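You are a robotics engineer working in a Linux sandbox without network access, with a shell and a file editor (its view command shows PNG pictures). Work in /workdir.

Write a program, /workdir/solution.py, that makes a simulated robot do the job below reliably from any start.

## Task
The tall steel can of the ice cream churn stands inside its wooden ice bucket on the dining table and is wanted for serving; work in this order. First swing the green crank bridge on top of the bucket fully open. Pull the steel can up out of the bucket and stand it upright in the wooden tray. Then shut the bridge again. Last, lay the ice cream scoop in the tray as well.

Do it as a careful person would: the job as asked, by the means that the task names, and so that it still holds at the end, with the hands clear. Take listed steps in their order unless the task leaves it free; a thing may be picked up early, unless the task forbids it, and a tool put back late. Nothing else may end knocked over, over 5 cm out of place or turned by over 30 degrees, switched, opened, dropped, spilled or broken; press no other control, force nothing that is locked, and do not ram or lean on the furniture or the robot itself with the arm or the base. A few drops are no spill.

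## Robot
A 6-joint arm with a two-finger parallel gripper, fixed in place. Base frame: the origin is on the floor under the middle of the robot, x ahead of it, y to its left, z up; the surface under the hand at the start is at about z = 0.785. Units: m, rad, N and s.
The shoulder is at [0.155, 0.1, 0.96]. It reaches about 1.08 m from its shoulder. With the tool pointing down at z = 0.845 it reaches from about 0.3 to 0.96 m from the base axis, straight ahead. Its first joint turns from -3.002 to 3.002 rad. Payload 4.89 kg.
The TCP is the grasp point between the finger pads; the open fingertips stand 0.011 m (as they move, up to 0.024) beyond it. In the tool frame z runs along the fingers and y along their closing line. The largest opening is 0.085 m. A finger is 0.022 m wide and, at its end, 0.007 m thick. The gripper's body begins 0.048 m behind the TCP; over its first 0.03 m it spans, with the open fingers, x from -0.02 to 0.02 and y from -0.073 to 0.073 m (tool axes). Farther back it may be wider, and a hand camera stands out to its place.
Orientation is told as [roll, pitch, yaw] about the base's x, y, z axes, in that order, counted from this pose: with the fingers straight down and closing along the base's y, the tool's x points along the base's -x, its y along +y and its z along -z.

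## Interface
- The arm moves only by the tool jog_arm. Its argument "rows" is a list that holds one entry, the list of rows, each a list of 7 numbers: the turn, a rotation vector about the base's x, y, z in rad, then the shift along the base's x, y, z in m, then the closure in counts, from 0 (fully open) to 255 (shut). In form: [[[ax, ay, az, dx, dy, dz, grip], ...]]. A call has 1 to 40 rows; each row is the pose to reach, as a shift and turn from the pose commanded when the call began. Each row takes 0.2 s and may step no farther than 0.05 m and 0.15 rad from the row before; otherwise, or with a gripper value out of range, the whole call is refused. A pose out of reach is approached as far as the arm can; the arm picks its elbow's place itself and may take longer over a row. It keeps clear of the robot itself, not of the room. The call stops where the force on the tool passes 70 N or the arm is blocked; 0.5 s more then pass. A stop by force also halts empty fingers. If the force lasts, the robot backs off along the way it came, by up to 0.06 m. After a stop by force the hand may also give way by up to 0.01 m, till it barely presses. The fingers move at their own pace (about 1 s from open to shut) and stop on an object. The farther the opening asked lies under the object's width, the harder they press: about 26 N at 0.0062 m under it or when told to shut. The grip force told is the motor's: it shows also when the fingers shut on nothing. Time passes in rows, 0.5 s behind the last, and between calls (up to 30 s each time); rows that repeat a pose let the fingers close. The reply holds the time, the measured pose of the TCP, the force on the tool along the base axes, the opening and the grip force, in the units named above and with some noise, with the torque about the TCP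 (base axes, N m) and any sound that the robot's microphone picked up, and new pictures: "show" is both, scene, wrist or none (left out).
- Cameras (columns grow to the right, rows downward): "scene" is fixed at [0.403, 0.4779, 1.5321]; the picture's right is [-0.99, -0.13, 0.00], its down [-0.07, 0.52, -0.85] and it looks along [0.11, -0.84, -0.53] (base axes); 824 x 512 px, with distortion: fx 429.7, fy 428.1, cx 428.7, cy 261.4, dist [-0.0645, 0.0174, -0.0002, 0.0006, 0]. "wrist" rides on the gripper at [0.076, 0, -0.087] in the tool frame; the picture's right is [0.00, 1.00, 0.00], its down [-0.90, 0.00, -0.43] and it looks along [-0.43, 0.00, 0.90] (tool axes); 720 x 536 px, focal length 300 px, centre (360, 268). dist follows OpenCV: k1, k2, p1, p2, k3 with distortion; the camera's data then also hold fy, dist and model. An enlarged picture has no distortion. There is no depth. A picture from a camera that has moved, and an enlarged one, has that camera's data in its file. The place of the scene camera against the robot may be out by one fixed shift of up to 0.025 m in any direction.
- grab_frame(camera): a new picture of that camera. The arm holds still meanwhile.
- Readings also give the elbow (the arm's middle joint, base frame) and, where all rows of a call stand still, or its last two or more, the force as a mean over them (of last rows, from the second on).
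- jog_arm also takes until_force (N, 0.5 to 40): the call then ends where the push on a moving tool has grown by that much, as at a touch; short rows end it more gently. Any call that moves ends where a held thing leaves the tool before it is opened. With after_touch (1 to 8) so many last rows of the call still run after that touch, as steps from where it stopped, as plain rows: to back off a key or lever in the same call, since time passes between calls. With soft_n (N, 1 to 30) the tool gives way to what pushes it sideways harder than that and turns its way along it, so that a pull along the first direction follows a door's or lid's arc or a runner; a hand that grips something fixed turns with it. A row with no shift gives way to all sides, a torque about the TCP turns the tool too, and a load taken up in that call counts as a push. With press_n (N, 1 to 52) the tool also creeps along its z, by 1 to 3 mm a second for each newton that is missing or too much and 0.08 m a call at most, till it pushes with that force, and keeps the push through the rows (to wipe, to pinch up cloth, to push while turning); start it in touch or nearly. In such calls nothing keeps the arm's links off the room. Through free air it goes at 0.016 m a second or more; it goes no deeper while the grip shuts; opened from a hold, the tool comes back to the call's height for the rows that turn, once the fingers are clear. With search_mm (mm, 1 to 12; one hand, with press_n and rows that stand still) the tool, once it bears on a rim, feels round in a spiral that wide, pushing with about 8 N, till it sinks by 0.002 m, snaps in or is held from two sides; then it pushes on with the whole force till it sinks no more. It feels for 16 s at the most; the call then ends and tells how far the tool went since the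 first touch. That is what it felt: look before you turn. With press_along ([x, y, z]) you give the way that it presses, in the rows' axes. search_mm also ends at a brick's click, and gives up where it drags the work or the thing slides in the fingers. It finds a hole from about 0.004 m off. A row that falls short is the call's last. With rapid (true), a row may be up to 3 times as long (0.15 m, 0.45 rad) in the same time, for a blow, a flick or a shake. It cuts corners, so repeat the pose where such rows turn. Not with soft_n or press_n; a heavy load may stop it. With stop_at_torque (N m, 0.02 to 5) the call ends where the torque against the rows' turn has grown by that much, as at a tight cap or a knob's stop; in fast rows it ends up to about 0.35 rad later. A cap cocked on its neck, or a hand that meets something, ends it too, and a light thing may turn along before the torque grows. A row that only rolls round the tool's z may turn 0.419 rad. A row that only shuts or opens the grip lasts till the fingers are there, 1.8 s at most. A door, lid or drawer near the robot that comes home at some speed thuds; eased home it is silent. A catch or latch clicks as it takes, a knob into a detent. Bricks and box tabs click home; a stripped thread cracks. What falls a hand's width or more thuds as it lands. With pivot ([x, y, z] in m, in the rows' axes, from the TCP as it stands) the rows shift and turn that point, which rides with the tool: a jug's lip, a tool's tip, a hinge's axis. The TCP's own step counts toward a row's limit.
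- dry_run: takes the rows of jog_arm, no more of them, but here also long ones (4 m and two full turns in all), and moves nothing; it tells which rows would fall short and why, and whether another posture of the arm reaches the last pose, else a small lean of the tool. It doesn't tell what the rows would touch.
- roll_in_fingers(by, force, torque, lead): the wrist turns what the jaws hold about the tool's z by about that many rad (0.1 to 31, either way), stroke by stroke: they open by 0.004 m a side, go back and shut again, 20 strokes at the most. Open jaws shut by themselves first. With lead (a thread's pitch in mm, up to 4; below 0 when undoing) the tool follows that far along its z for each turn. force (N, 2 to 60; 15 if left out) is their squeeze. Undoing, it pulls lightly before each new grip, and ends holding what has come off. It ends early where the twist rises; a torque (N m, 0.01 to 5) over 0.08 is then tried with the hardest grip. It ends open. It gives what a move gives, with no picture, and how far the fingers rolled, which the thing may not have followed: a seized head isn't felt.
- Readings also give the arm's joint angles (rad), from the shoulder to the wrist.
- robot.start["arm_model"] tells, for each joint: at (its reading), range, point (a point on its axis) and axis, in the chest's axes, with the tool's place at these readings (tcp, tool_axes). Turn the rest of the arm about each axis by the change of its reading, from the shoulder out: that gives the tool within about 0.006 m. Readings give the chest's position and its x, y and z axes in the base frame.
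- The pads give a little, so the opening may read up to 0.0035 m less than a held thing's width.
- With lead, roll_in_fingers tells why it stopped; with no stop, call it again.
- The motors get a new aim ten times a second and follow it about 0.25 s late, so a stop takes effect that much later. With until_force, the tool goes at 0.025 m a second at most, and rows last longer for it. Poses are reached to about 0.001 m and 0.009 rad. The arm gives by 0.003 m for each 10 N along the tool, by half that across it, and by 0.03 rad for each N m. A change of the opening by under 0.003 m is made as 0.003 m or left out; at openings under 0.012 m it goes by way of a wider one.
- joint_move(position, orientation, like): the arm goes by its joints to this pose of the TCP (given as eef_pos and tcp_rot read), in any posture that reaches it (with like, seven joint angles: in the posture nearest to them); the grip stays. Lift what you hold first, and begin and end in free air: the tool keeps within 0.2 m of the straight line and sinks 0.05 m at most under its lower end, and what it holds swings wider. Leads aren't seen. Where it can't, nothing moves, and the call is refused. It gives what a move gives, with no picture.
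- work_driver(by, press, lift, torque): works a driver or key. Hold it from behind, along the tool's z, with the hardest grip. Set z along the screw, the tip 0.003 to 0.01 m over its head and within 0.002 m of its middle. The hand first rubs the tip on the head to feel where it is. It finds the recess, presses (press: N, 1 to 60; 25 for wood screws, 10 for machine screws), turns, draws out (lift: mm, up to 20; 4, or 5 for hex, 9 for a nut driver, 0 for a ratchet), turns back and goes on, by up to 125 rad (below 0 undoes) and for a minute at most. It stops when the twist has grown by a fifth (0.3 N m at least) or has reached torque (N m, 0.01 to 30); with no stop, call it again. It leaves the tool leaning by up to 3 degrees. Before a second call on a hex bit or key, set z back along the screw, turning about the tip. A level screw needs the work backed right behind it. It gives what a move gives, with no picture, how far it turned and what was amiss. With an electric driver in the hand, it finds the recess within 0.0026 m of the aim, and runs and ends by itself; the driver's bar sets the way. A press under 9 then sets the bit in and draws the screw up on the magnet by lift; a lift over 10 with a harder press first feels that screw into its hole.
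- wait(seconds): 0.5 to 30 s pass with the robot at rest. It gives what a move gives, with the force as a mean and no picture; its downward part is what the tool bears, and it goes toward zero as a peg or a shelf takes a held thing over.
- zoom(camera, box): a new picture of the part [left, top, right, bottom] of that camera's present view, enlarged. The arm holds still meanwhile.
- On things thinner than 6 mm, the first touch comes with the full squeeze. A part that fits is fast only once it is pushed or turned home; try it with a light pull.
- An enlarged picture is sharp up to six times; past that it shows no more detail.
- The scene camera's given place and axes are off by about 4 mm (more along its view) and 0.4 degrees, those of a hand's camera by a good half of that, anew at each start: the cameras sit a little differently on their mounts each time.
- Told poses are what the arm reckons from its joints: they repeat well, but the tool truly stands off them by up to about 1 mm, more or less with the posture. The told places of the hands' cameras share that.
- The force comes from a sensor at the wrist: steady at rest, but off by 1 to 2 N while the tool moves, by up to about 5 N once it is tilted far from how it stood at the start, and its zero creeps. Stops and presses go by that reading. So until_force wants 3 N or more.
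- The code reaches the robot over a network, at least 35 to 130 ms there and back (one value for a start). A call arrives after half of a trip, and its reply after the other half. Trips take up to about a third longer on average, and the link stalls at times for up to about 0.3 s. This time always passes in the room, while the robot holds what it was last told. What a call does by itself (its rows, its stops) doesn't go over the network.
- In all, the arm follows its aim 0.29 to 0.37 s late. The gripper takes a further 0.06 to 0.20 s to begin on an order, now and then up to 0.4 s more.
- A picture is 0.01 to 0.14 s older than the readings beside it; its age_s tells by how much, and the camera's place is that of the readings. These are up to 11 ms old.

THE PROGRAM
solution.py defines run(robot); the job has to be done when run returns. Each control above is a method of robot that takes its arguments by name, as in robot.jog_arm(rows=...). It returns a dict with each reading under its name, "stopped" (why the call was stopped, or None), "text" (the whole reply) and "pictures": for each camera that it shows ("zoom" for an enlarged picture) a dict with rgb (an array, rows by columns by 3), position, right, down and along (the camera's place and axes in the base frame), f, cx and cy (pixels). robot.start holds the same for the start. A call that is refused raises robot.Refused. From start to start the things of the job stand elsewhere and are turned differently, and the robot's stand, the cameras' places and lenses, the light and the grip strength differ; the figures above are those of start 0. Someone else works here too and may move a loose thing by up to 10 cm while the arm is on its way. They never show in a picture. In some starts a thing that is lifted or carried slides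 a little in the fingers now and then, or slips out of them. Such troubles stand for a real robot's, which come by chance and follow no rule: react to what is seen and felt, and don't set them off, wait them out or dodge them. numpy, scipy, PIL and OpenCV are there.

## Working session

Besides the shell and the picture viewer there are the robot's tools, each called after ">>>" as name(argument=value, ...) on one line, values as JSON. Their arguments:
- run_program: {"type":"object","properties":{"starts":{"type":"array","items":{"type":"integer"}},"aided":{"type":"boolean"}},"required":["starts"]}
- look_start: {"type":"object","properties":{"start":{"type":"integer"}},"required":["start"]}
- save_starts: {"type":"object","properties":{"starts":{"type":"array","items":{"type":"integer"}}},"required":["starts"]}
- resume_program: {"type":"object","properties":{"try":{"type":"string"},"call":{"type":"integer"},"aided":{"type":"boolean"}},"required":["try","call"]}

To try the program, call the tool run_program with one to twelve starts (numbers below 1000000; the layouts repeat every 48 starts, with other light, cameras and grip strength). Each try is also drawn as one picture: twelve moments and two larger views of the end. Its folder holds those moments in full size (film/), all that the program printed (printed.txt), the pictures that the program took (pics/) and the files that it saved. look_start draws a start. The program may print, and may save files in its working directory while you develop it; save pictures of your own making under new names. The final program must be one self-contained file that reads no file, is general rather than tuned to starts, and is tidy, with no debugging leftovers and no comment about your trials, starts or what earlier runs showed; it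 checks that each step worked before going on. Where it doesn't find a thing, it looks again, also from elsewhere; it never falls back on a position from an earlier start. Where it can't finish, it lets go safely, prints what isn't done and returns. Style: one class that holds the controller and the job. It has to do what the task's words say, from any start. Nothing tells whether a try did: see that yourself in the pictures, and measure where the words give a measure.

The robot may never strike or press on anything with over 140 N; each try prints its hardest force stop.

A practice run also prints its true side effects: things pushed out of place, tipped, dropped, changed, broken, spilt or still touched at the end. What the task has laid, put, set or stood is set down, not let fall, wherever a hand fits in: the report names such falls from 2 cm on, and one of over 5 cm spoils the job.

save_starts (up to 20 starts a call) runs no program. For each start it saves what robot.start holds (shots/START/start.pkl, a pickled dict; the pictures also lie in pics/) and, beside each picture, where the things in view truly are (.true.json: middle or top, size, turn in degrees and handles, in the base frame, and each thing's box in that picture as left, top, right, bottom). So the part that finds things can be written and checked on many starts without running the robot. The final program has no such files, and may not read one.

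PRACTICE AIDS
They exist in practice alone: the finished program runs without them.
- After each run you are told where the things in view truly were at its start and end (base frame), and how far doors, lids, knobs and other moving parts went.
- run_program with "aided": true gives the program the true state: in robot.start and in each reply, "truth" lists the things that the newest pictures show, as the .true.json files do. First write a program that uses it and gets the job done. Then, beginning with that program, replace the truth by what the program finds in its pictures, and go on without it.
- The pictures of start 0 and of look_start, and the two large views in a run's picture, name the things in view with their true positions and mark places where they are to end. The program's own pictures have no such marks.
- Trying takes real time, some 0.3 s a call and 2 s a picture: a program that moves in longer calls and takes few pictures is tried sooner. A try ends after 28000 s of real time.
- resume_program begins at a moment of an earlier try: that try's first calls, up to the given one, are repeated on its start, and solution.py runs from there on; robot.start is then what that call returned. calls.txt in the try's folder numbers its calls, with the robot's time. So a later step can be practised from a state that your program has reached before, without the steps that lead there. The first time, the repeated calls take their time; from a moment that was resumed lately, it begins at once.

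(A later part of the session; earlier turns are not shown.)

View /workdir/m1.png

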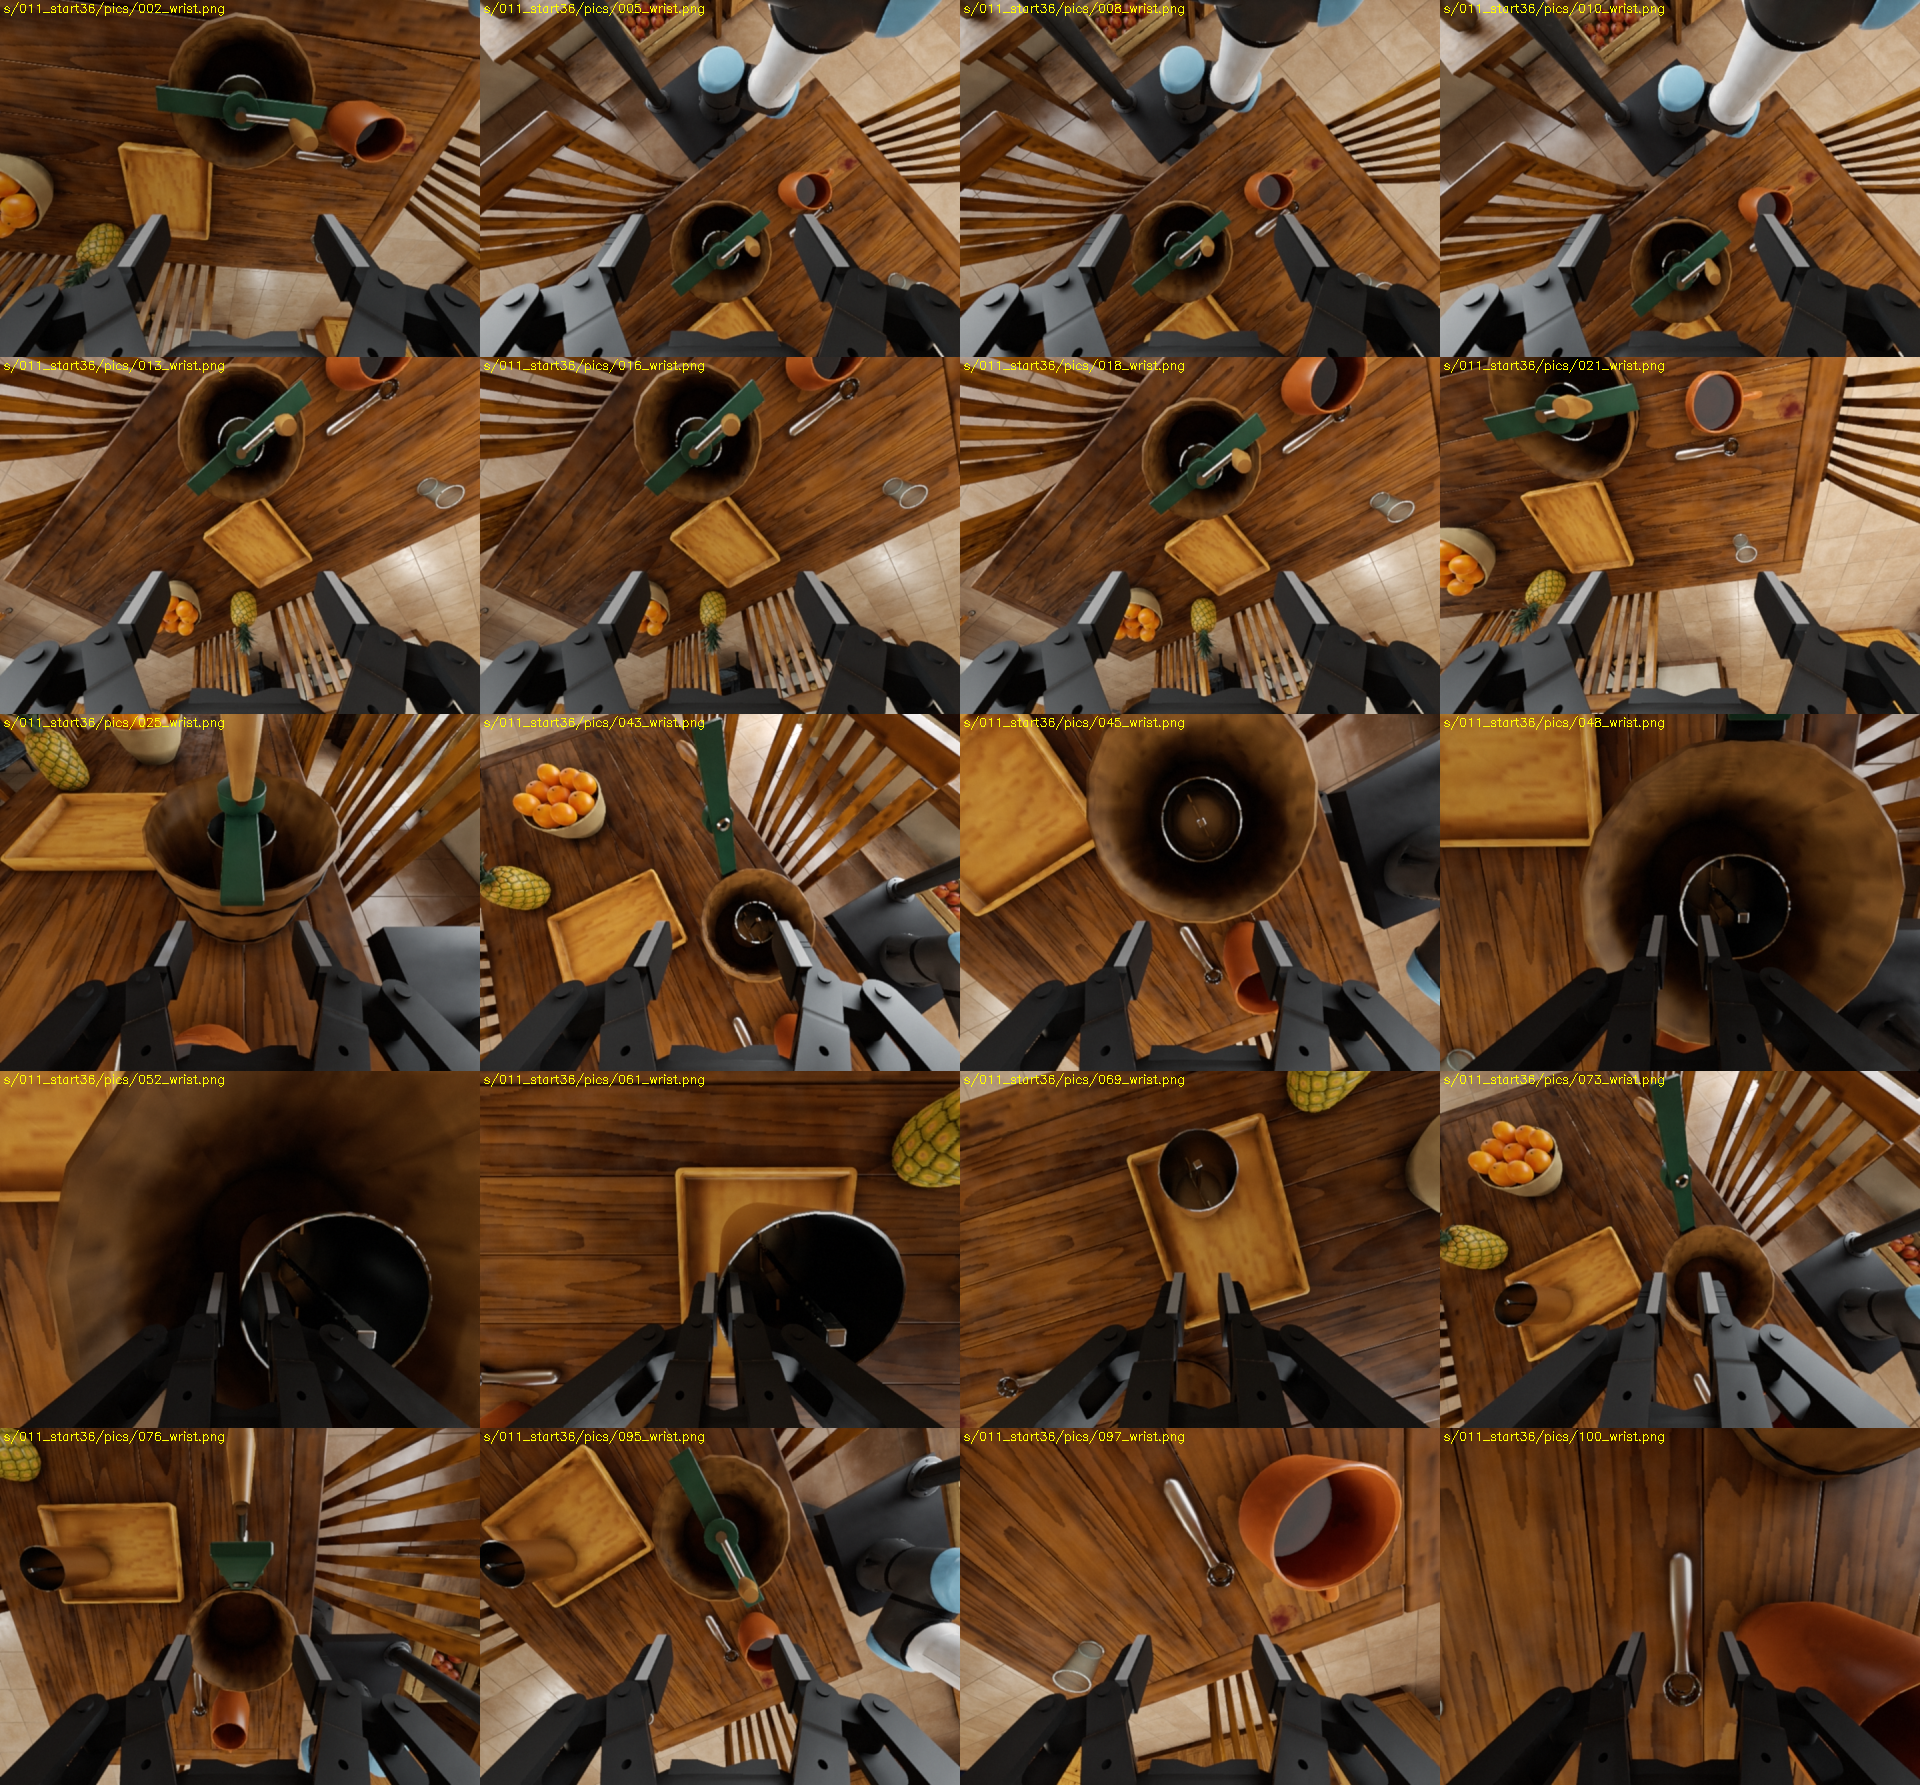

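```bash
cd /workdir && ls && cat core.py
```

```text
all.sh
core.py
dev.py
exp_base.py
fake.py
fake2.py
feas.py
feas2.py
feas3.py
feas4.py
kin.py
logs.py
m1.png
m2.png
mont.py
o1.txt
o2.txt
pics
runs
shots
solution.py
st1.py
start0
t1.py
t2.py
t3.py
tab.py
tail_aided.py
"""Open the churn's bridge, stand its can in the tray, shut the bridge, and lay the scoop in the tray.

A pose is [x, y, z, yaw, roll, pitch] of the TCP. With no roll and pitch the fingers point down and close
across the yaw's direction, with the camera behind them. A place is [x, y, heading] of a thing on the table.
The churn heads from its hinge to the bridge's free end, the scoop from its tail to its bowl.
"""
import itertools

import cv2
import numpy as np
from scipy.spatial.transform import Rotation

TABLE = 0.785
CLUTTER_TOP = TABLE + 0.18
FLOOR = 0.009

UPPER_ARM, FOREARM, SIDE_OFFSET, WRIST_OFFSET, HAND_LENGTH = 0.425, 0.392, 0.134, 0.1, 0.242
CAMERA = np.array([0.076, 0.0, -0.087])
FULL_OPENING = 0.085

BUCKET_RADIUS, BUCKET_TOP = 0.12, TABLE + 0.2
HINGE_OFFSET, HINGE_Z = 0.14, TABLE + 0.208
BAR_LENGTH, BAR_WIDTH = 0.285, 0.04
BRIDGE_BOXES = np.array([
    [[-0.01, -0.02, -0.007], [0.286, 0.02, 0.007]],
    [[0.11, -0.03, -0.012], [0.17, 0.03, 0.03]],
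    [[0.125, -0.014, 0.0], [0.235, 0.014, 0.062]],
    [[0.205, -0.015, 0.0], [0.235, 0.015, 0.145]]])
OPEN, REGRIP = np.radians(105), np.radians(72)
CAN_RADIUS, CAN_HEIGHT, DASHER_HEIGHT = 0.049, 0.165, 0.19
TRAY_HALF, TRAY_TOP = np.array([0.165, 0.12]), TABLE + 0.04
SCOOP_HALF, HANDLE_RADIUS, BOWL_RADIUS, SCOOP_GRIP = 0.095, 0.013, 0.024, -0.028

BAR_OPENING, CAN_OPENING, SCOOP_OPENING = 0.062, 0.02, 0.046
YAWS = np.radians(np.arange(0, 360, 15))
UP = np.array([0, 0, 1.0, 0, 0, 0])
TRIES = 6


class ChurnJob:
    """Drives the arm through the job, by the wrist camera and the force sensor."""

    def __init__(self, robot):
        self.robot = robot
        self.reading = robot.start
        model = robot.start["arm_model"]
        self.shoulder = np.add(robot.start["chest position"], model["point"][0])
        self.limits = np.delete(model["range"], 2, axis=0)
        self.pose = self.measured_pose()
        self.opening = FULL_OPENING
        self.churn = self.tray = self.scoop = self.can = None
        self.angle = 0.0
        self.load = np.zeros((0, 4))
        self.taken_at = None

    # ------------------------------------------------------------------ geometry

    @staticmethod
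    def axes(poses):
        """The tool's axes, as columns, for one pose or many."""
        return Rotation.from_euler("ZXY", poses[..., 3:]).as_matrix() * [-1, 1, -1]

    @staticmethod
    def grid(*values):
        """Every combination of the values, one to a row."""
        return np.stack(np.meshgrid(*map(np.atleast_1d, values), indexing="ij"), -1).reshape(-1, len(values))

    @staticmethod
    def to_base(place, points):
        """Points given along, left of and above a place, in the base frame."""
        (x, y, heading), (a, b, z) = np.moveaxis(place, -1, 0), np.moveaxis(points, -1, 0)
        cos, sin = np.cos(heading), np.sin(heading)
        return np.stack(np.broadcast_arrays(x + cos * a - sin * b, y + sin * a + cos * b, z), -1)

    @staticmethod
    def to_place(place, points):
        """How far points lie along and left of a place."""
        cos, sin = np.cos(place[2]), np.sin(place[2])
        return (points[..., :2] - place[:2]) @ np.array([[cos, -sin], [sin, cos]])

    @staticmethod
    def swung(points, angle):
        """Points given along, across and over the bar from its hinge, in the churn's frame."""
        along, across, over = np.moveaxis(points, -1, 0)
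        cos, sin = np.cos(angle), np.sin(angle)
        return np.stack(np.broadcast_arrays(
            along * cos - over * sin - HINGE_OFFSET, across, along * sin + over * cos + HINGE_Z), -1)

    def inside_tray(self, points):
        """How far points lie inside the tray's walls."""
        return (TRAY_HALF - np.abs(self.to_place(self.tray, points))).min(-1)

    def ground(self, point):
        """The height of what a thing at this point stands on."""
        in_bucket = np.hypot(*self.to_place(self.churn, point)) < BUCKET_RADIUS
        return TABLE + FLOOR * (in_bucket or self.inside_tray(point) > 0)

    def bearing(self, point):
        return np.arctan2(point[1] - self.shoulder[1], point[0] - self.shoulder[0])

    # ------------------------------------------------------------------ arm model and clearance

    def posture(self, poses):
        """Joint angles, spare reach and the links, as (start, end, radius, balls), with the elbow up."""
        x, y, z = np.moveaxis(self.axes(poses), -1, 0)
        wrist = poses[:, :3] - HAND_LENGTH * z - self.shoulder
        offset = np.clip(SIDE_OFFSET / np.hypot(wrist[:, 0], wrist[:, 1]), -1, 1)
        turn = np.arctan2(wrist[:, 1], wrist[:, 0]) - np.arcsin(offset)
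        out = np.stack([np.cos(turn), np.sin(turn), 0 * turn], -1)
        side = np.cross(UP[:3], out)
        link = np.cross(z, side)
        link /= np.linalg.norm(link, axis=1, keepdims=True)
        knee = wrist - WRIST_OFFSET * link
        far, high = (knee * out).sum(1), knee[:, 2]
        span = np.hypot(far, high)
        bend = np.arccos(np.clip((span ** 2 - UPPER_ARM ** 2 - FOREARM ** 2) / (2 * UPPER_ARM * FOREARM), -1, 1))
        lift = np.arctan2(far, high) - np.arctan2(FOREARM * np.sin(bend), UPPER_ARM + FOREARM * np.cos(bend))
        joints = np.stack([turn, lift, bend, lift + bend + np.arctan2(link[:, 2], (link * out).sum(1)),
                           np.arccos((z * side).sum(1)), np.arctan2((y * link).sum(1), -(x * link).sum(1))], -1)
        elbow = UPPER_ARM * (np.sin(lift)[:, None] * out + np.cos(lift)[:, None] * UP[:3])
        links = [(0.138 * side, elbow + 0.138 * side, 0.051, 8),
                 (elbow + 0.02 * side, elbow + 0.147 * side, 0.056, 3),
                 (elbow + 0.007 * side, knee - 0.127 * side, 0.04, 11),
                 (knee - 0.145 * side, knee, 0.041, 4),
                 (knee - 0.015 * link, wrist, 0.041, 4),
                 (wrist - 0.02 * z, wrist + 0.145 * z, 0.042, 5)]
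        return joints, UPPER_ARM + FOREARM - span, links

    @staticmethod
    def hand(opening):
        """Balls [x, y, z, radius] in the tool frame that cover the fingers and the camera."""
        half = opening / 2
        finger = [[half + 0.002, 0.012, 0.012], [half + 0.005, -0.008, 0.014], [half + 0.013, -0.018 - 0.6 * half, 0.019],
                  [half / 2 + 0.031, -0.056, 0.018], [0.052, -0.081, 0.018]]
        return np.array([[0, sign * y, z, radius] for sign in (1, -1) for y, z, radius in finger]
                        + [[0.08, 0, -0.098, 0.03], [0.045, 0, -0.1, 0.03]])

    def gaps(self, poses, balls, angle, can):
        """The clearance of each part of the arm and of the balls at the tool, and the room left to the joints."""
        joints, spare, links = self.posture(poses)
        points = np.concatenate(
            [self.shoulder + np.linspace(start, end, count, axis=1) for start, end, _, count in links]
            + [poses[:, None, :3] + balls[:, :3] @ self.axes(poses).transpose(0, 2, 1)], axis=1)
        radii = np.concatenate([np.full(count, radius) for _, _, radius, count in links] + [balls[:, 3]])
        height = points[..., 2]

        def beside(distance, top):
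            return np.hypot(np.maximum(distance, 0), np.maximum(height - top, 0))

        def around(point):
            return np.linalg.norm(points[..., :2] - point[:2], axis=-1)

        solid, free = [np.ones_like(height)], [0.3 - around(self.shoulder)]
        if self.churn is not None:
            solid.append(beside(np.abs(around(self.churn) - BUCKET_RADIUS), BUCKET_TOP) - 0.005)
            free.append(0.25 - around(self.churn))
            along, across = np.moveaxis(self.to_place(self.churn, points) + [HINGE_OFFSET, 0], -1, 0)
            cos, sin, over = np.cos(angle), np.sin(angle), height - HINGE_Z
            on_bar = np.stack([along * cos + over * sin, across, over * cos - along * sin], -1)
            solid += [np.linalg.norm(on_bar - np.clip(on_bar, *box), axis=-1) for box in BRIDGE_BOXES]
        if self.tray is not None:
            inside = self.inside_tray(points)
            solid.append(beside(np.abs(inside + 0.005), TRAY_TOP) - 0.005)
            free.append(inside + 0.09)
        if self.scoop is not None:
            along, across = np.moveaxis(np.abs(self.to_place(self.scoop, points)), -1, 0)
            free.append(0.09 - np.hypot(np.maximum(along - 0.04, 0), across))
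        if can is not None:
            solid.append(beside(around(can) - CAN_RADIUS, TABLE + FLOOR + DASHER_HEIGHT))
            free.append(0.15 - around(can))
        clutter = np.maximum(height - CLUTTER_TOP, np.max(free, 0)) - radii
        clutter = np.maximum(clutter, 0.015 + 0.1 * clutter)
        stops = 0.25 * np.minimum(joints - self.limits[:, 0], self.limits[:, 1] - joints)
        return np.c_[np.minimum(np.min(solid, 0) - radii, clutter), stops, 2 * spare - 0.002,
                     np.hypot(*(poses[:, :2] - self.shoulder[:2]).T) - 0.24]

    def risk(self, poses, balls, angle, can):
        """A cost for each pose that is small in free air and passes 1 at a touch or at the arm's limits."""
        gaps = self.gaps(poses.reshape(-1, 6), balls, angle, can)
        return np.exp(-np.maximum(gaps, -0.1) / 0.008).sum(1).reshape(poses.shape[:-1])

    def unwound(self, pose):
        """The same pose, with its yaw counted within the travel of the last joint."""
        joints = self.posture(pose[None])[0][0]
        turns = np.round((joints[0] - joints[5] - pose[3]) / (2 * np.pi))
        return pose + [0, 0, 0, 2 * np.pi * turns, 0, 0]

    # ------------------------------------------------------------------ motion

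    def measured_pose(self):
        turn = Rotation.from_euler("xyz", self.reading["tcp_rot"])
        return self.unwound(np.r_[self.reading["eef_pos"], turn.as_euler("ZXY")])

    def move(self, poses, opening=None, step=0.03, settle=2, **options):
        """Go in straight lines through the poses; tell whether the tool got there."""
        self.opening = self.opening if opening is None else opening
        grip = round(255 * (1 - self.opening / FULL_OPENING))
        path = [self.pose]
        for pose in map(self.unwound, np.atleast_2d(poses)):
            change = pose - path[-1]
            count = int(max(np.linalg.norm(change[:3]), np.abs(change[3:]).sum() / 4) / step) + 1
            path += list(np.linspace(path[-1], pose, count + 1)[1:])
        path += path[-1:] * settle
        for first in range(1, len(path), 25):
            part = np.array(path[first:first + 25])
            turns = Rotation.from_matrix(self.axes(part) @ self.axes(self.pose).T).as_rotvec()
            rows = [[*turn, *shift, grip] for turn, shift in
                    zip(turns.tolist(), (part[:, :3] - self.pose[:3]).tolist())]
            self.reading = self.robot.jog_arm(rows=[rows], **options)
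            self.pose = part[-1]
            if self.reading["stopped"] or np.linalg.norm(self.reading["eef_pos"] - self.pose[:3]) > 0.006:
                self.pose = self.measured_pose()
                return False
        return True

    def feel(self, poses, force=5):
        """Creep through the poses and stop at a touch; tell whether the way was free."""
        return self.move(poses, step=0.004, settle=0, until_force=force)

    def set_fingers(self, opening, shift=0):
        self.move(self.pose + shift, opening, settle=4)

    def holds(self, narrowest, widest):
        return narrowest < self.reading["gripper_width"] < widest and self.reading["grasp_force"] > 5

    def travel(self, goal, opening=None, step=0.03):
        """Go to a pose by two via points, chosen to keep the arm and its load clear."""
        start, goal = self.pose, self.unwound(goal)
        balls = np.r_[self.hand(max(self.opening, opening or 0)), self.load]
        random = np.random.default_rng(0)
        best = np.linspace(start, goal, 4)
        for spread in (0.16, 0.12, 0.08, 0.05, 0.03, 0.02):
            routes = np.repeat(best[None], 40, axis=0)
            routes[1:, 1:3, :4] += random.normal(0, spread, (39, 2, 4)) * [1, 1, 1, 3]
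            lengths = np.linalg.norm(np.diff(routes, axis=1) * [1, 1, 1, 0.1, 0.1, 0.1], axis=-1)
            samples = np.linspace(routes[:, :-1], routes[:, 1:], 14, axis=2)
            risks = self.risk(samples, balls, self.angle, self.can)
            chosen = np.argmin((lengths * (risks.mean(-1) + 0.02)).sum(1) + 0.02 * risks.max((1, 2)))
            best = routes[chosen]
        gaps = self.gaps(samples[chosen].reshape(-1, 6), balls, self.angle, self.can).min(1)
        if gaps.min() < min(gaps[0], 0) - 0.002:
            raise RuntimeError("there is no clear way for the arm")
        return self.move(np.repeat(best[1:], 2, axis=0), opening, step)

    def picture(self):
        self.move(self.pose, settle=0, show="wrist")
        return self.reading["pictures"]["wrist"]

    def look_at(self, target, distance, yaws, pitches=(0.1,)):
        """Take a picture from the handiest of these attitudes, with the target clear of the fingers."""
        poses = self.grid(0.0, 0.0, 0.0, yaws, 0.0, pitches)
        poses[:, :3] = target - self.axes(poses) @ (CAMERA + distance * np.array([-0.11, 0, 0.994]))
        turns = np.abs([self.unwound(pose)[3] - self.pose[3] for pose in poses])
        balls = np.r_[self.hand(self.opening), self.load]
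        self.travel(poses[np.argmin(self.risk(poses, balls, self.angle, self.can) + 0.01 * turns)])
        return self.picture()

    def look_over(self, bearing, pitch=-0.15):
        """Take a picture in this direction from high above: outward, or with more pitch toward the robot's foot."""
        above = self.to_base(np.r_[self.shoulder[:2], bearing], [0.45 - 0.22 * pitch, 0, TABLE + 0.59 + 0.06 * pitch])
        self.travel(np.r_[above, bearing, 0, pitch], FULL_OPENING)
        return self.picture()

    def scan(self, picture):
        """Take two more pictures beside this one, and note what stands about as obstacles."""
        pictures, start = [picture], self.pose
        for shift in ([0, 0.05, 0], [-0.05, 0, 0]):
            self.move(start + np.r_[self.to_base(np.array([0, 0, start[3]]), shift), 0, 0, 0])
            pictures.append(self.picture())
        self.note_obstacles(pictures)

    #VISION

    # ------------------------------------------------------------------ finding the things

    def survey(self):
        """Find the churn, the tray and the scoop, looking round as far as it takes."""
        picture, ahead = self.robot.start["pictures"]["wrist"], self.bearing(self.pose)
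        for turn in (0, 0.6, -0.6, 1.2, -1.2, None):
            rough = self.spot_bar(picture)
            if rough is not None and self.locate_churn(rough):
                break
            if turn is None:
                raise RuntimeError("the churn was not found")
            picture = self.look_over(ahead + turn)
< truncated lines 315-386 >
...array([0, 0, self.churn[2]]), back), 0, 0, 0]

    def swing_bridge(self, opening):
        """Take the bar's end and lead it round the hinge to its stop; tell whether it stayed in the fingers."""
        upper = self.angle > REGRIP - 0.05 if opening else self.angle > REGRIP + 0.05
        self.travel(self.clear_of_bar(self.bar_pose(self.angle, upper)), BAR_OPENING)
        before = self.churn
        if not self.see_bridge(self.picture(), free_angle=False):
            return False
        if np.hypot(*(self.churn - before)[:2]) > 0.015:
            return False
        self.move(self.clear_of_bar(self.bar_pose(self.angle, upper)))
        led = self.feel(self.bar_pose(self.angle, upper))
        strokes = [(False, REGRIP), (True, OPEN + 0.015)] if opening else [(True, REGRIP), (False, 0.04)]
        for part, goal in strokes[int(upper == opening):]:
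            if led and part != upper:
                self.set_fingers(BAR_OPENING)
                led = self.move(self.bar_pose(self.angle, part))
            led = led and self.lead_bar(goal, part)
        if led and not opening:
            led = not self.feel(self.bar_pose(-0.05, False), force=9)
            self.angle = 0.0
        self.angle = min(self.angle, OPEN)
        self.set_fingers(BAR_OPENING)
        self.move(self.clear_of_bar(self.pose), step=0.015)
        return led

    def lead_bar(self, goal, upper):
        self.set_fingers(0.0)
        if not self.holds(BAR_WIDTH - 0.007, BAR_WIDTH + 0.005):
            return False
        angles = np.linspace(self.angle, goal, int(abs(goal - self.angle) / 0.05) + 2)[1:]
        arrived = self.move([self.bar_pose(angle, upper) for angle in angles])
        along = self.to_place(self.churn, self.pose)[0] + HINGE_OFFSET
        self.angle = goal if arrived else np.arctan2(self.pose[2] - HINGE_Z, along)
        return arrived and self.holds(BAR_WIDTH - 0.007, BAR_WIDTH + 0.005)

    def open_bridge(self):
        for _ in range(TRIES):
            led = self.swing_bridge(opening=True)
            self.locate_bridge()
            if led and self.angle > OPEN - 0.1:
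                return
        raise RuntimeError("the bridge did not open fully")

    def shut_bridge(self):
        led = False
        for _ in range(TRIES):
            self.locate_bridge()
            if led and self.angle < 0.1:
                self.angle = 0.0
                return
            led = self.swing_bridge(opening=False)
        raise RuntimeError("the bridge did not shut")

    # ------------------------------------------------------------------ the can

    def can_poses(self, places, ground, side, pitch):
        """Pinches of the can's wall, on the left or right of each place's heading."""
        offset = [0.008 * np.sin(pitch), side * CAN_RADIUS, ground + CAN_HEIGHT - 0.005 * np.sin(pitch)]
        return np.c_[self.to_base(places, np.array(offset)), places[:, 2], np.tile([0, pitch], (len(places), 1))]

    def can_spots(self):
        """Spots for the can in the tray, each with a cost for standing near a wall or in the scoop's way."""
        room = TRAY_HALF - CAN_RADIUS - 0.016
        spots = self.to_base(self.tray, self.grid(np.linspace(-1, 1, 7) * room[0], np.linspace(-1, 1, 4) * room[1], 0))
        costs = 0.05 * np.exp(-(self.inside_tray(spots) - CAN_RADIUS - 0.016) / 0.01)
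        if self.scoop is not None:
            costs += self.plan_scoop(spots)[0]
        return spots, costs

    def plan_can_place(self, spots, costs, side, pitch, yaw):
        """The cheapest pose that stands the can in the tray, held this way."""
        places = np.c_[np.repeat(spots[:, :2], len(YAWS), axis=0), np.tile(YAWS, len(spots))]
        poses = self.can_poses(places, TABLE + FLOOR, side, pitch)
        total = np.repeat(costs, len(YAWS)) + 0.005 * (1 - np.cos(places[:, 2] - yaw))
        total += sum(self.risk(poses + rise * UP, self.hand(CAN_OPENING), self.angle, None) for rise in (0, 0.08))
        return total.min(), poses[total.argmin()], places[total.argmin()]

    def plan_can(self, spots, costs):
        """The way to pinch the can that serves best both for taking it and for standing it in the tray."""
        plans = []
        for side, pitch in itertools.product((1, -1), np.radians([0, 15, 30, 40])):
            poses = self.can_poses(self.grid(*self.can[:2], YAWS), self.ground(self.can), side, pitch)
            total = sum(self.risk(poses + rise * UP, self.hand(CAN_OPENING), self.angle, None) for rise in (0, 0.23))
            yaw = YAWS[total.argmin()]
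            cost = total.min() + self.plan_can_place(spots, costs, side, pitch, yaw)[0] + 0.2 * pitch ** 2
            plans.append((cost, side, pitch, yaw))
        return min(plans)[1:]

    def take_can(self, side, pitch, yaw):
        """Pinch the can's wall and draw it up clear of the bucket; tell whether it is in the fingers."""
        def pinch():
            return self.can_poses(np.array([[*self.can[:2], yaw]]), self.ground(self.can), side, pitch)[0]

        self.travel(pinch() + 0.08 * UP, CAN_OPENING)
        seen = self.see_can(self.picture(), self.can, 0.03)
        if seen is None or np.hypot(*(seen - self.can)[:2]) > 0.012:
            return False
        self.can = seen
        inward = np.r_[self.to_base(np.array([0, 0, yaw]), np.array([0, -0.002 * side, 0])), 0, 0, 0]
        self.move(pinch() + 0.06 * UP)
        if self.feel(pinch()):
            self.picture()
            self.set_fingers(0.0, inward)
        if not self.holds(0.003, 0.013):
            self.set_fingers(CAN_OPENING)
            self.move(self.pose + 0.08 * UP, step=0.015)
            return False
        heights = self.ground(self.can) + np.array([0.025, 0.075, 0.125])
        self.take_up(self.grid(*self.can[:2], heights, CAN_RADIUS + 0.003))
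        centring = np.r_[self.churn[:2] - self.can[:2], 0, 0, 0, 0]
        centring *= np.linalg.norm(centring) < BUCKET_RADIUS
        self.can = None
        self.move(self.pose + [0.015 * UP, 0.06 * UP + centring, 0.23 * UP + centring], step=0.015)
        return True

    def serve_can(self):
        near = self.churn
        for _ in range(TRIES):
            self.locate_can(near)
            if self.inside_tray(self.can) > CAN_RADIUS - 0.006:
                return
            spots, costs = self.can_spots()
            side, pitch, yaw = self.plan_can(spots, costs)
            near = self.can
            if self.take_can(side, pitch, yaw):
                self.carry(lambda: self.plan_can_place(*self.can_spots(), side, pitch, yaw)[1], (0.003, 0.013))
                outward = np.r_[self.to_base(np.array([0, 0, self.pose[3]]), np.array([0, 0.002 * side, 0])), 0, 0, 0]
                near = self.can = self.release(CAN_OPENING, outward)
        raise RuntimeError("the can could not be stood in the tray")

    # ------------------------------------------------------------------ the scoop

    def scoop_poses(self, places, ground, flip, pitch, rolls):
        """Grips across the scoop's handle, with the lowest corner of the fingers just over the ground."""
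        places, rolls = np.repeat(places, len(rolls), axis=0), np.tile(rolls, len(places))
        poses = np.c_[self.to_base(places, np.array([SCOOP_GRIP, 0, ground + HANDLE_RADIUS])),
                      places[:, 2] + flip * np.pi, rolls, np.full(len(rolls), pitch)]
        room = HANDLE_RADIUS - 0.002 - 0.011 * abs(np.sin(pitch)) - (SCOOP_OPENING / 2 + 0.005) * np.abs(np.sin(rolls))
        poses[:, :3] -= (0.023 - room / np.cos(pitch))[:, None] * self.axes(poses)[..., 2]
        return poses

    def scoop_in_tray(self, places):
        """How far a scoop at each of these places lies inside the tray's walls."""
        ends = self.to_base(places[..., None, :], np.array([[SCOOP_HALF - BOWL_RADIUS, 0, 0], [0.008 - SCOOP_HALF, 0, 0]]))
        return (self.inside_tray(ends) - [BOWL_RADIUS, 0.01]).min(-1)

    def plan_scoop_place(self, cans, flip, pitch, roll):
        """For each spot of the can, the cost and the pose of the best way to lay the scoop beside it."""
        spots = self.grid(np.linspace(-0.12, 0.12, 11), np.linspace(-0.08, 0.08, 9), YAWS)
        places = np.c_[self.to_base(self.tray, spots)[:, :2], spots[:, 2] + self.tray[2]]
        places = places[self.scoop_in_tray(places) > 0.012]
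        rolls = roll + np.array([0, -0.2, 0.2])
        rolls = rolls[np.abs(rolls) < 0.25]
        poses = self.scoop_poses(places, TABLE + FLOOR, flip, pitch, rolls)
        places = np.repeat(places, len(rolls), axis=0)
        balls = self.hand(SCOOP_OPENING)
        costs = self.risk(poses, balls, 0.0, None) + self.risk(poses + 0.08 * UP, balls, 0.0, None)
        costs += poses[:, 4] ** 2 + 0.2 * np.exp(-self.scoop_in_tray(places) / 0.01)
        fit = np.argsort(costs)[:400]
        poses, costs = poses[fit], costs[fit]
        body = self.to_base(places[fit, None], self.grid(np.linspace(-0.08, 0.07, 5), 0, 0))
        hand = poses[:, None, :3] + balls[:, :3] @ self.axes(poses).transpose(0, 2, 1)
        wrist = poses[:, None, :3] - np.array([0.09, 0.13, 0.17])[:, None] * self.axes(poses)[:, None, :, 2]
        points = np.concatenate([body, hand, wrist], axis=1)[..., :2]
        radii = np.r_[np.full(5, BOWL_RADIUS), balls[:, 3], np.full(3, 0.044)] + CAN_RADIUS
        gaps = np.linalg.norm(points - cans[:, None, None, :2], axis=-1) - radii
        total = costs + np.exp(-gaps / 0.008).sum(-1)
        return total.min(1), poses[total.argmin(1)]

    def plan_scoop(self, cans):
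        """For each spot of the can, the cost of moving the scoop, and the grip (flip, pitch, roll) that does it best."""
        grips, costs = [], []
        rolls = np.radians([0, -7, 7, -14, 14])
        for flip, pitch in itertools.product((0, 1), np.radians([0, -20, 15, 30, 40])):
            poses = self.scoop_poses(self.scoop[None], self.ground(self.scoop), flip, pitch, rolls)
            taking = self.risk(poses, self.hand(SCOOP_OPENING), 0.0, None) + 3 * rolls ** 2 + 0.2 * pitch ** 2
            if not costs or taking.min() < np.min(costs, axis=0).max():
                grips.append((flip, pitch, rolls[taking.argmin()]))
                costs.append(taking.min() + self.plan_scoop_place(cans, *grips[-1])[0])
        return np.min(costs, axis=0), [grips[index] for index in np.argmin(costs, axis=0)]

    def hover(self, pose, rise):
        """A pose over this one, drawn toward the robot as far as the arm's reach asks."""
        toward = np.r_[self.shoulder[:2] - pose[:2], 0, 0, 0, 0]
        poses = pose + rise * UP + np.outer(np.linspace(0, 0.05, 11), toward)
        return poses[np.argmax(self.posture(poses)[1] > 0.006)]

    def take_scoop(self, flip, pitch, roll):
        """Grip the scoop by its handle and lift it; tell whether it is in the fingers."""
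        def grip():
            return self.scoop_poses(self.scoop[None], self.ground(self.scoop), flip, pitch, [roll])[0]

        self.travel(self.hover(grip(), 0.12), SCOOP_OPENING)
        seen = self.see_scoop(self.picture(), self.scoop, 0.03, 0.3)
        if seen is None or np.hypot(*(seen - self.scoop)[:2]) > 0.015:
            return False
        self.scoop = seen
        self.move(grip() + 0.05 * UP)
        self.feel(grip())
        if self.pose[2] < grip()[2] + 0.004:
            self.picture()
            self.set_fingers(0.0)
        if not self.holds(0.015, 0.032):
            self.set_fingers(SCOOP_OPENING)
            self.move(self.hover(self.pose, 0.1), step=0.015)
            return False
        body = self.to_base(self.scoop, self.grid(np.linspace(-0.07, 0.07, 5), 0, self.ground(self.scoop) + HANDLE_RADIUS))
        self.take_up(np.c_[body, np.full(5, BOWL_RADIUS)])
        self.move(self.hover(self.pose, 0.1), step=0.015)
        return True

    def serve_scoop(self):
        near = self.scoop
        for _ in range(TRIES):
            self.locate_scoop(near)
            if self.scoop_in_tray(self.scoop) > -0.004:
                return
            grip = self.plan_scoop(self.can[None])[1][0]
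            near = self.scoop
            if self.take_scoop(*grip):
                turn = self.scoop[2] - self.pose[3]
                self.carry(lambda: self.plan_scoop_place(self.can[None], *grip)[1][0], (0.015, 0.032))
                near = np.r_[self.release(SCOOP_OPENING)[:2], self.pose[3] + turn]
        raise RuntimeError("the scoop could not be laid in the tray")

    # ------------------------------------------------------------------ carrying

    def take_up(self, balls):
        """Count these balls, given in the base frame, as the hand's load from now on."""
        self.load = np.c_[(balls[:, :3] - self.pose[:3]) @ self.axes(self.pose), balls[:, 3]]
        self.taken_at = self.pose

    def carry(self, plan, widths):
        """Bring the load to the pose that the plan gives and lower it until the tray bears it."""
        for _ in range(TRIES):
            if not self.holds(*widths):
                return
            pose = plan()
            if not self.travel(self.hover(pose, 0.08), step=0.02):
                continue
            before = self.tray
            self.see_tray(self.picture())
            if np.abs(self.tray - before)[:2].max() > 0.01:
                continue
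            self.move(pose + 0.05 * UP, step=0.015)
            self.feel(pose - 0.012 * UP, force=4)
            if self.pose[2] < pose[2] + 0.022:
                return
            self.move(self.hover(pose, 0.08), step=0.015)
        raise RuntimeError("there is no room to set the load down in the tray")

    def release(self, opening, shift=0):
        """Open the fingers and rise from the load; tell where it was left."""
        left = self.pose[:3] + self.axes(self.pose) @ self.load[:, :3].mean(0)
        self.load = self.load[:0]
        self.set_fingers(opening, shift)
        self.move([self.pose + 0.04 * UP, self.hover(self.pose, 0.09)], step=0.012)
        return left

    def let_go(self):
        """Put back what the fingers hold, open them and rise."""
        if len(self.load):
            try:
                self.travel(self.hover(self.taken_at, 0.06), step=0.02)
            except RuntimeError:
                pass
            self.feel(np.r_[self.pose[:2], self.taken_at[2] - 0.02, self.pose[3:]], force=4)
            self.release(self.reading["gripper_width"] + 0.016)

    def run(self):
        steps = [("open the bridge", self.open_bridge), ("stand the can in the tray", self.serve_can),
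                 ("shut the bridge", self.shut_bridge), ("lay the scoop in the tray", self.serve_scoop)]
        try:
            self.survey()
            while steps:
                steps[0][1]()
                steps.pop(0)
            print("The job is done.")
        except (RuntimeError, self.robot.Refused) as trouble:
            print(f"Stopped because {trouble}. Not done: {', '.join(name for name, _ in steps)}.")
            self.let_go()


def run(robot):
    ChurnJob(robot).run()
```

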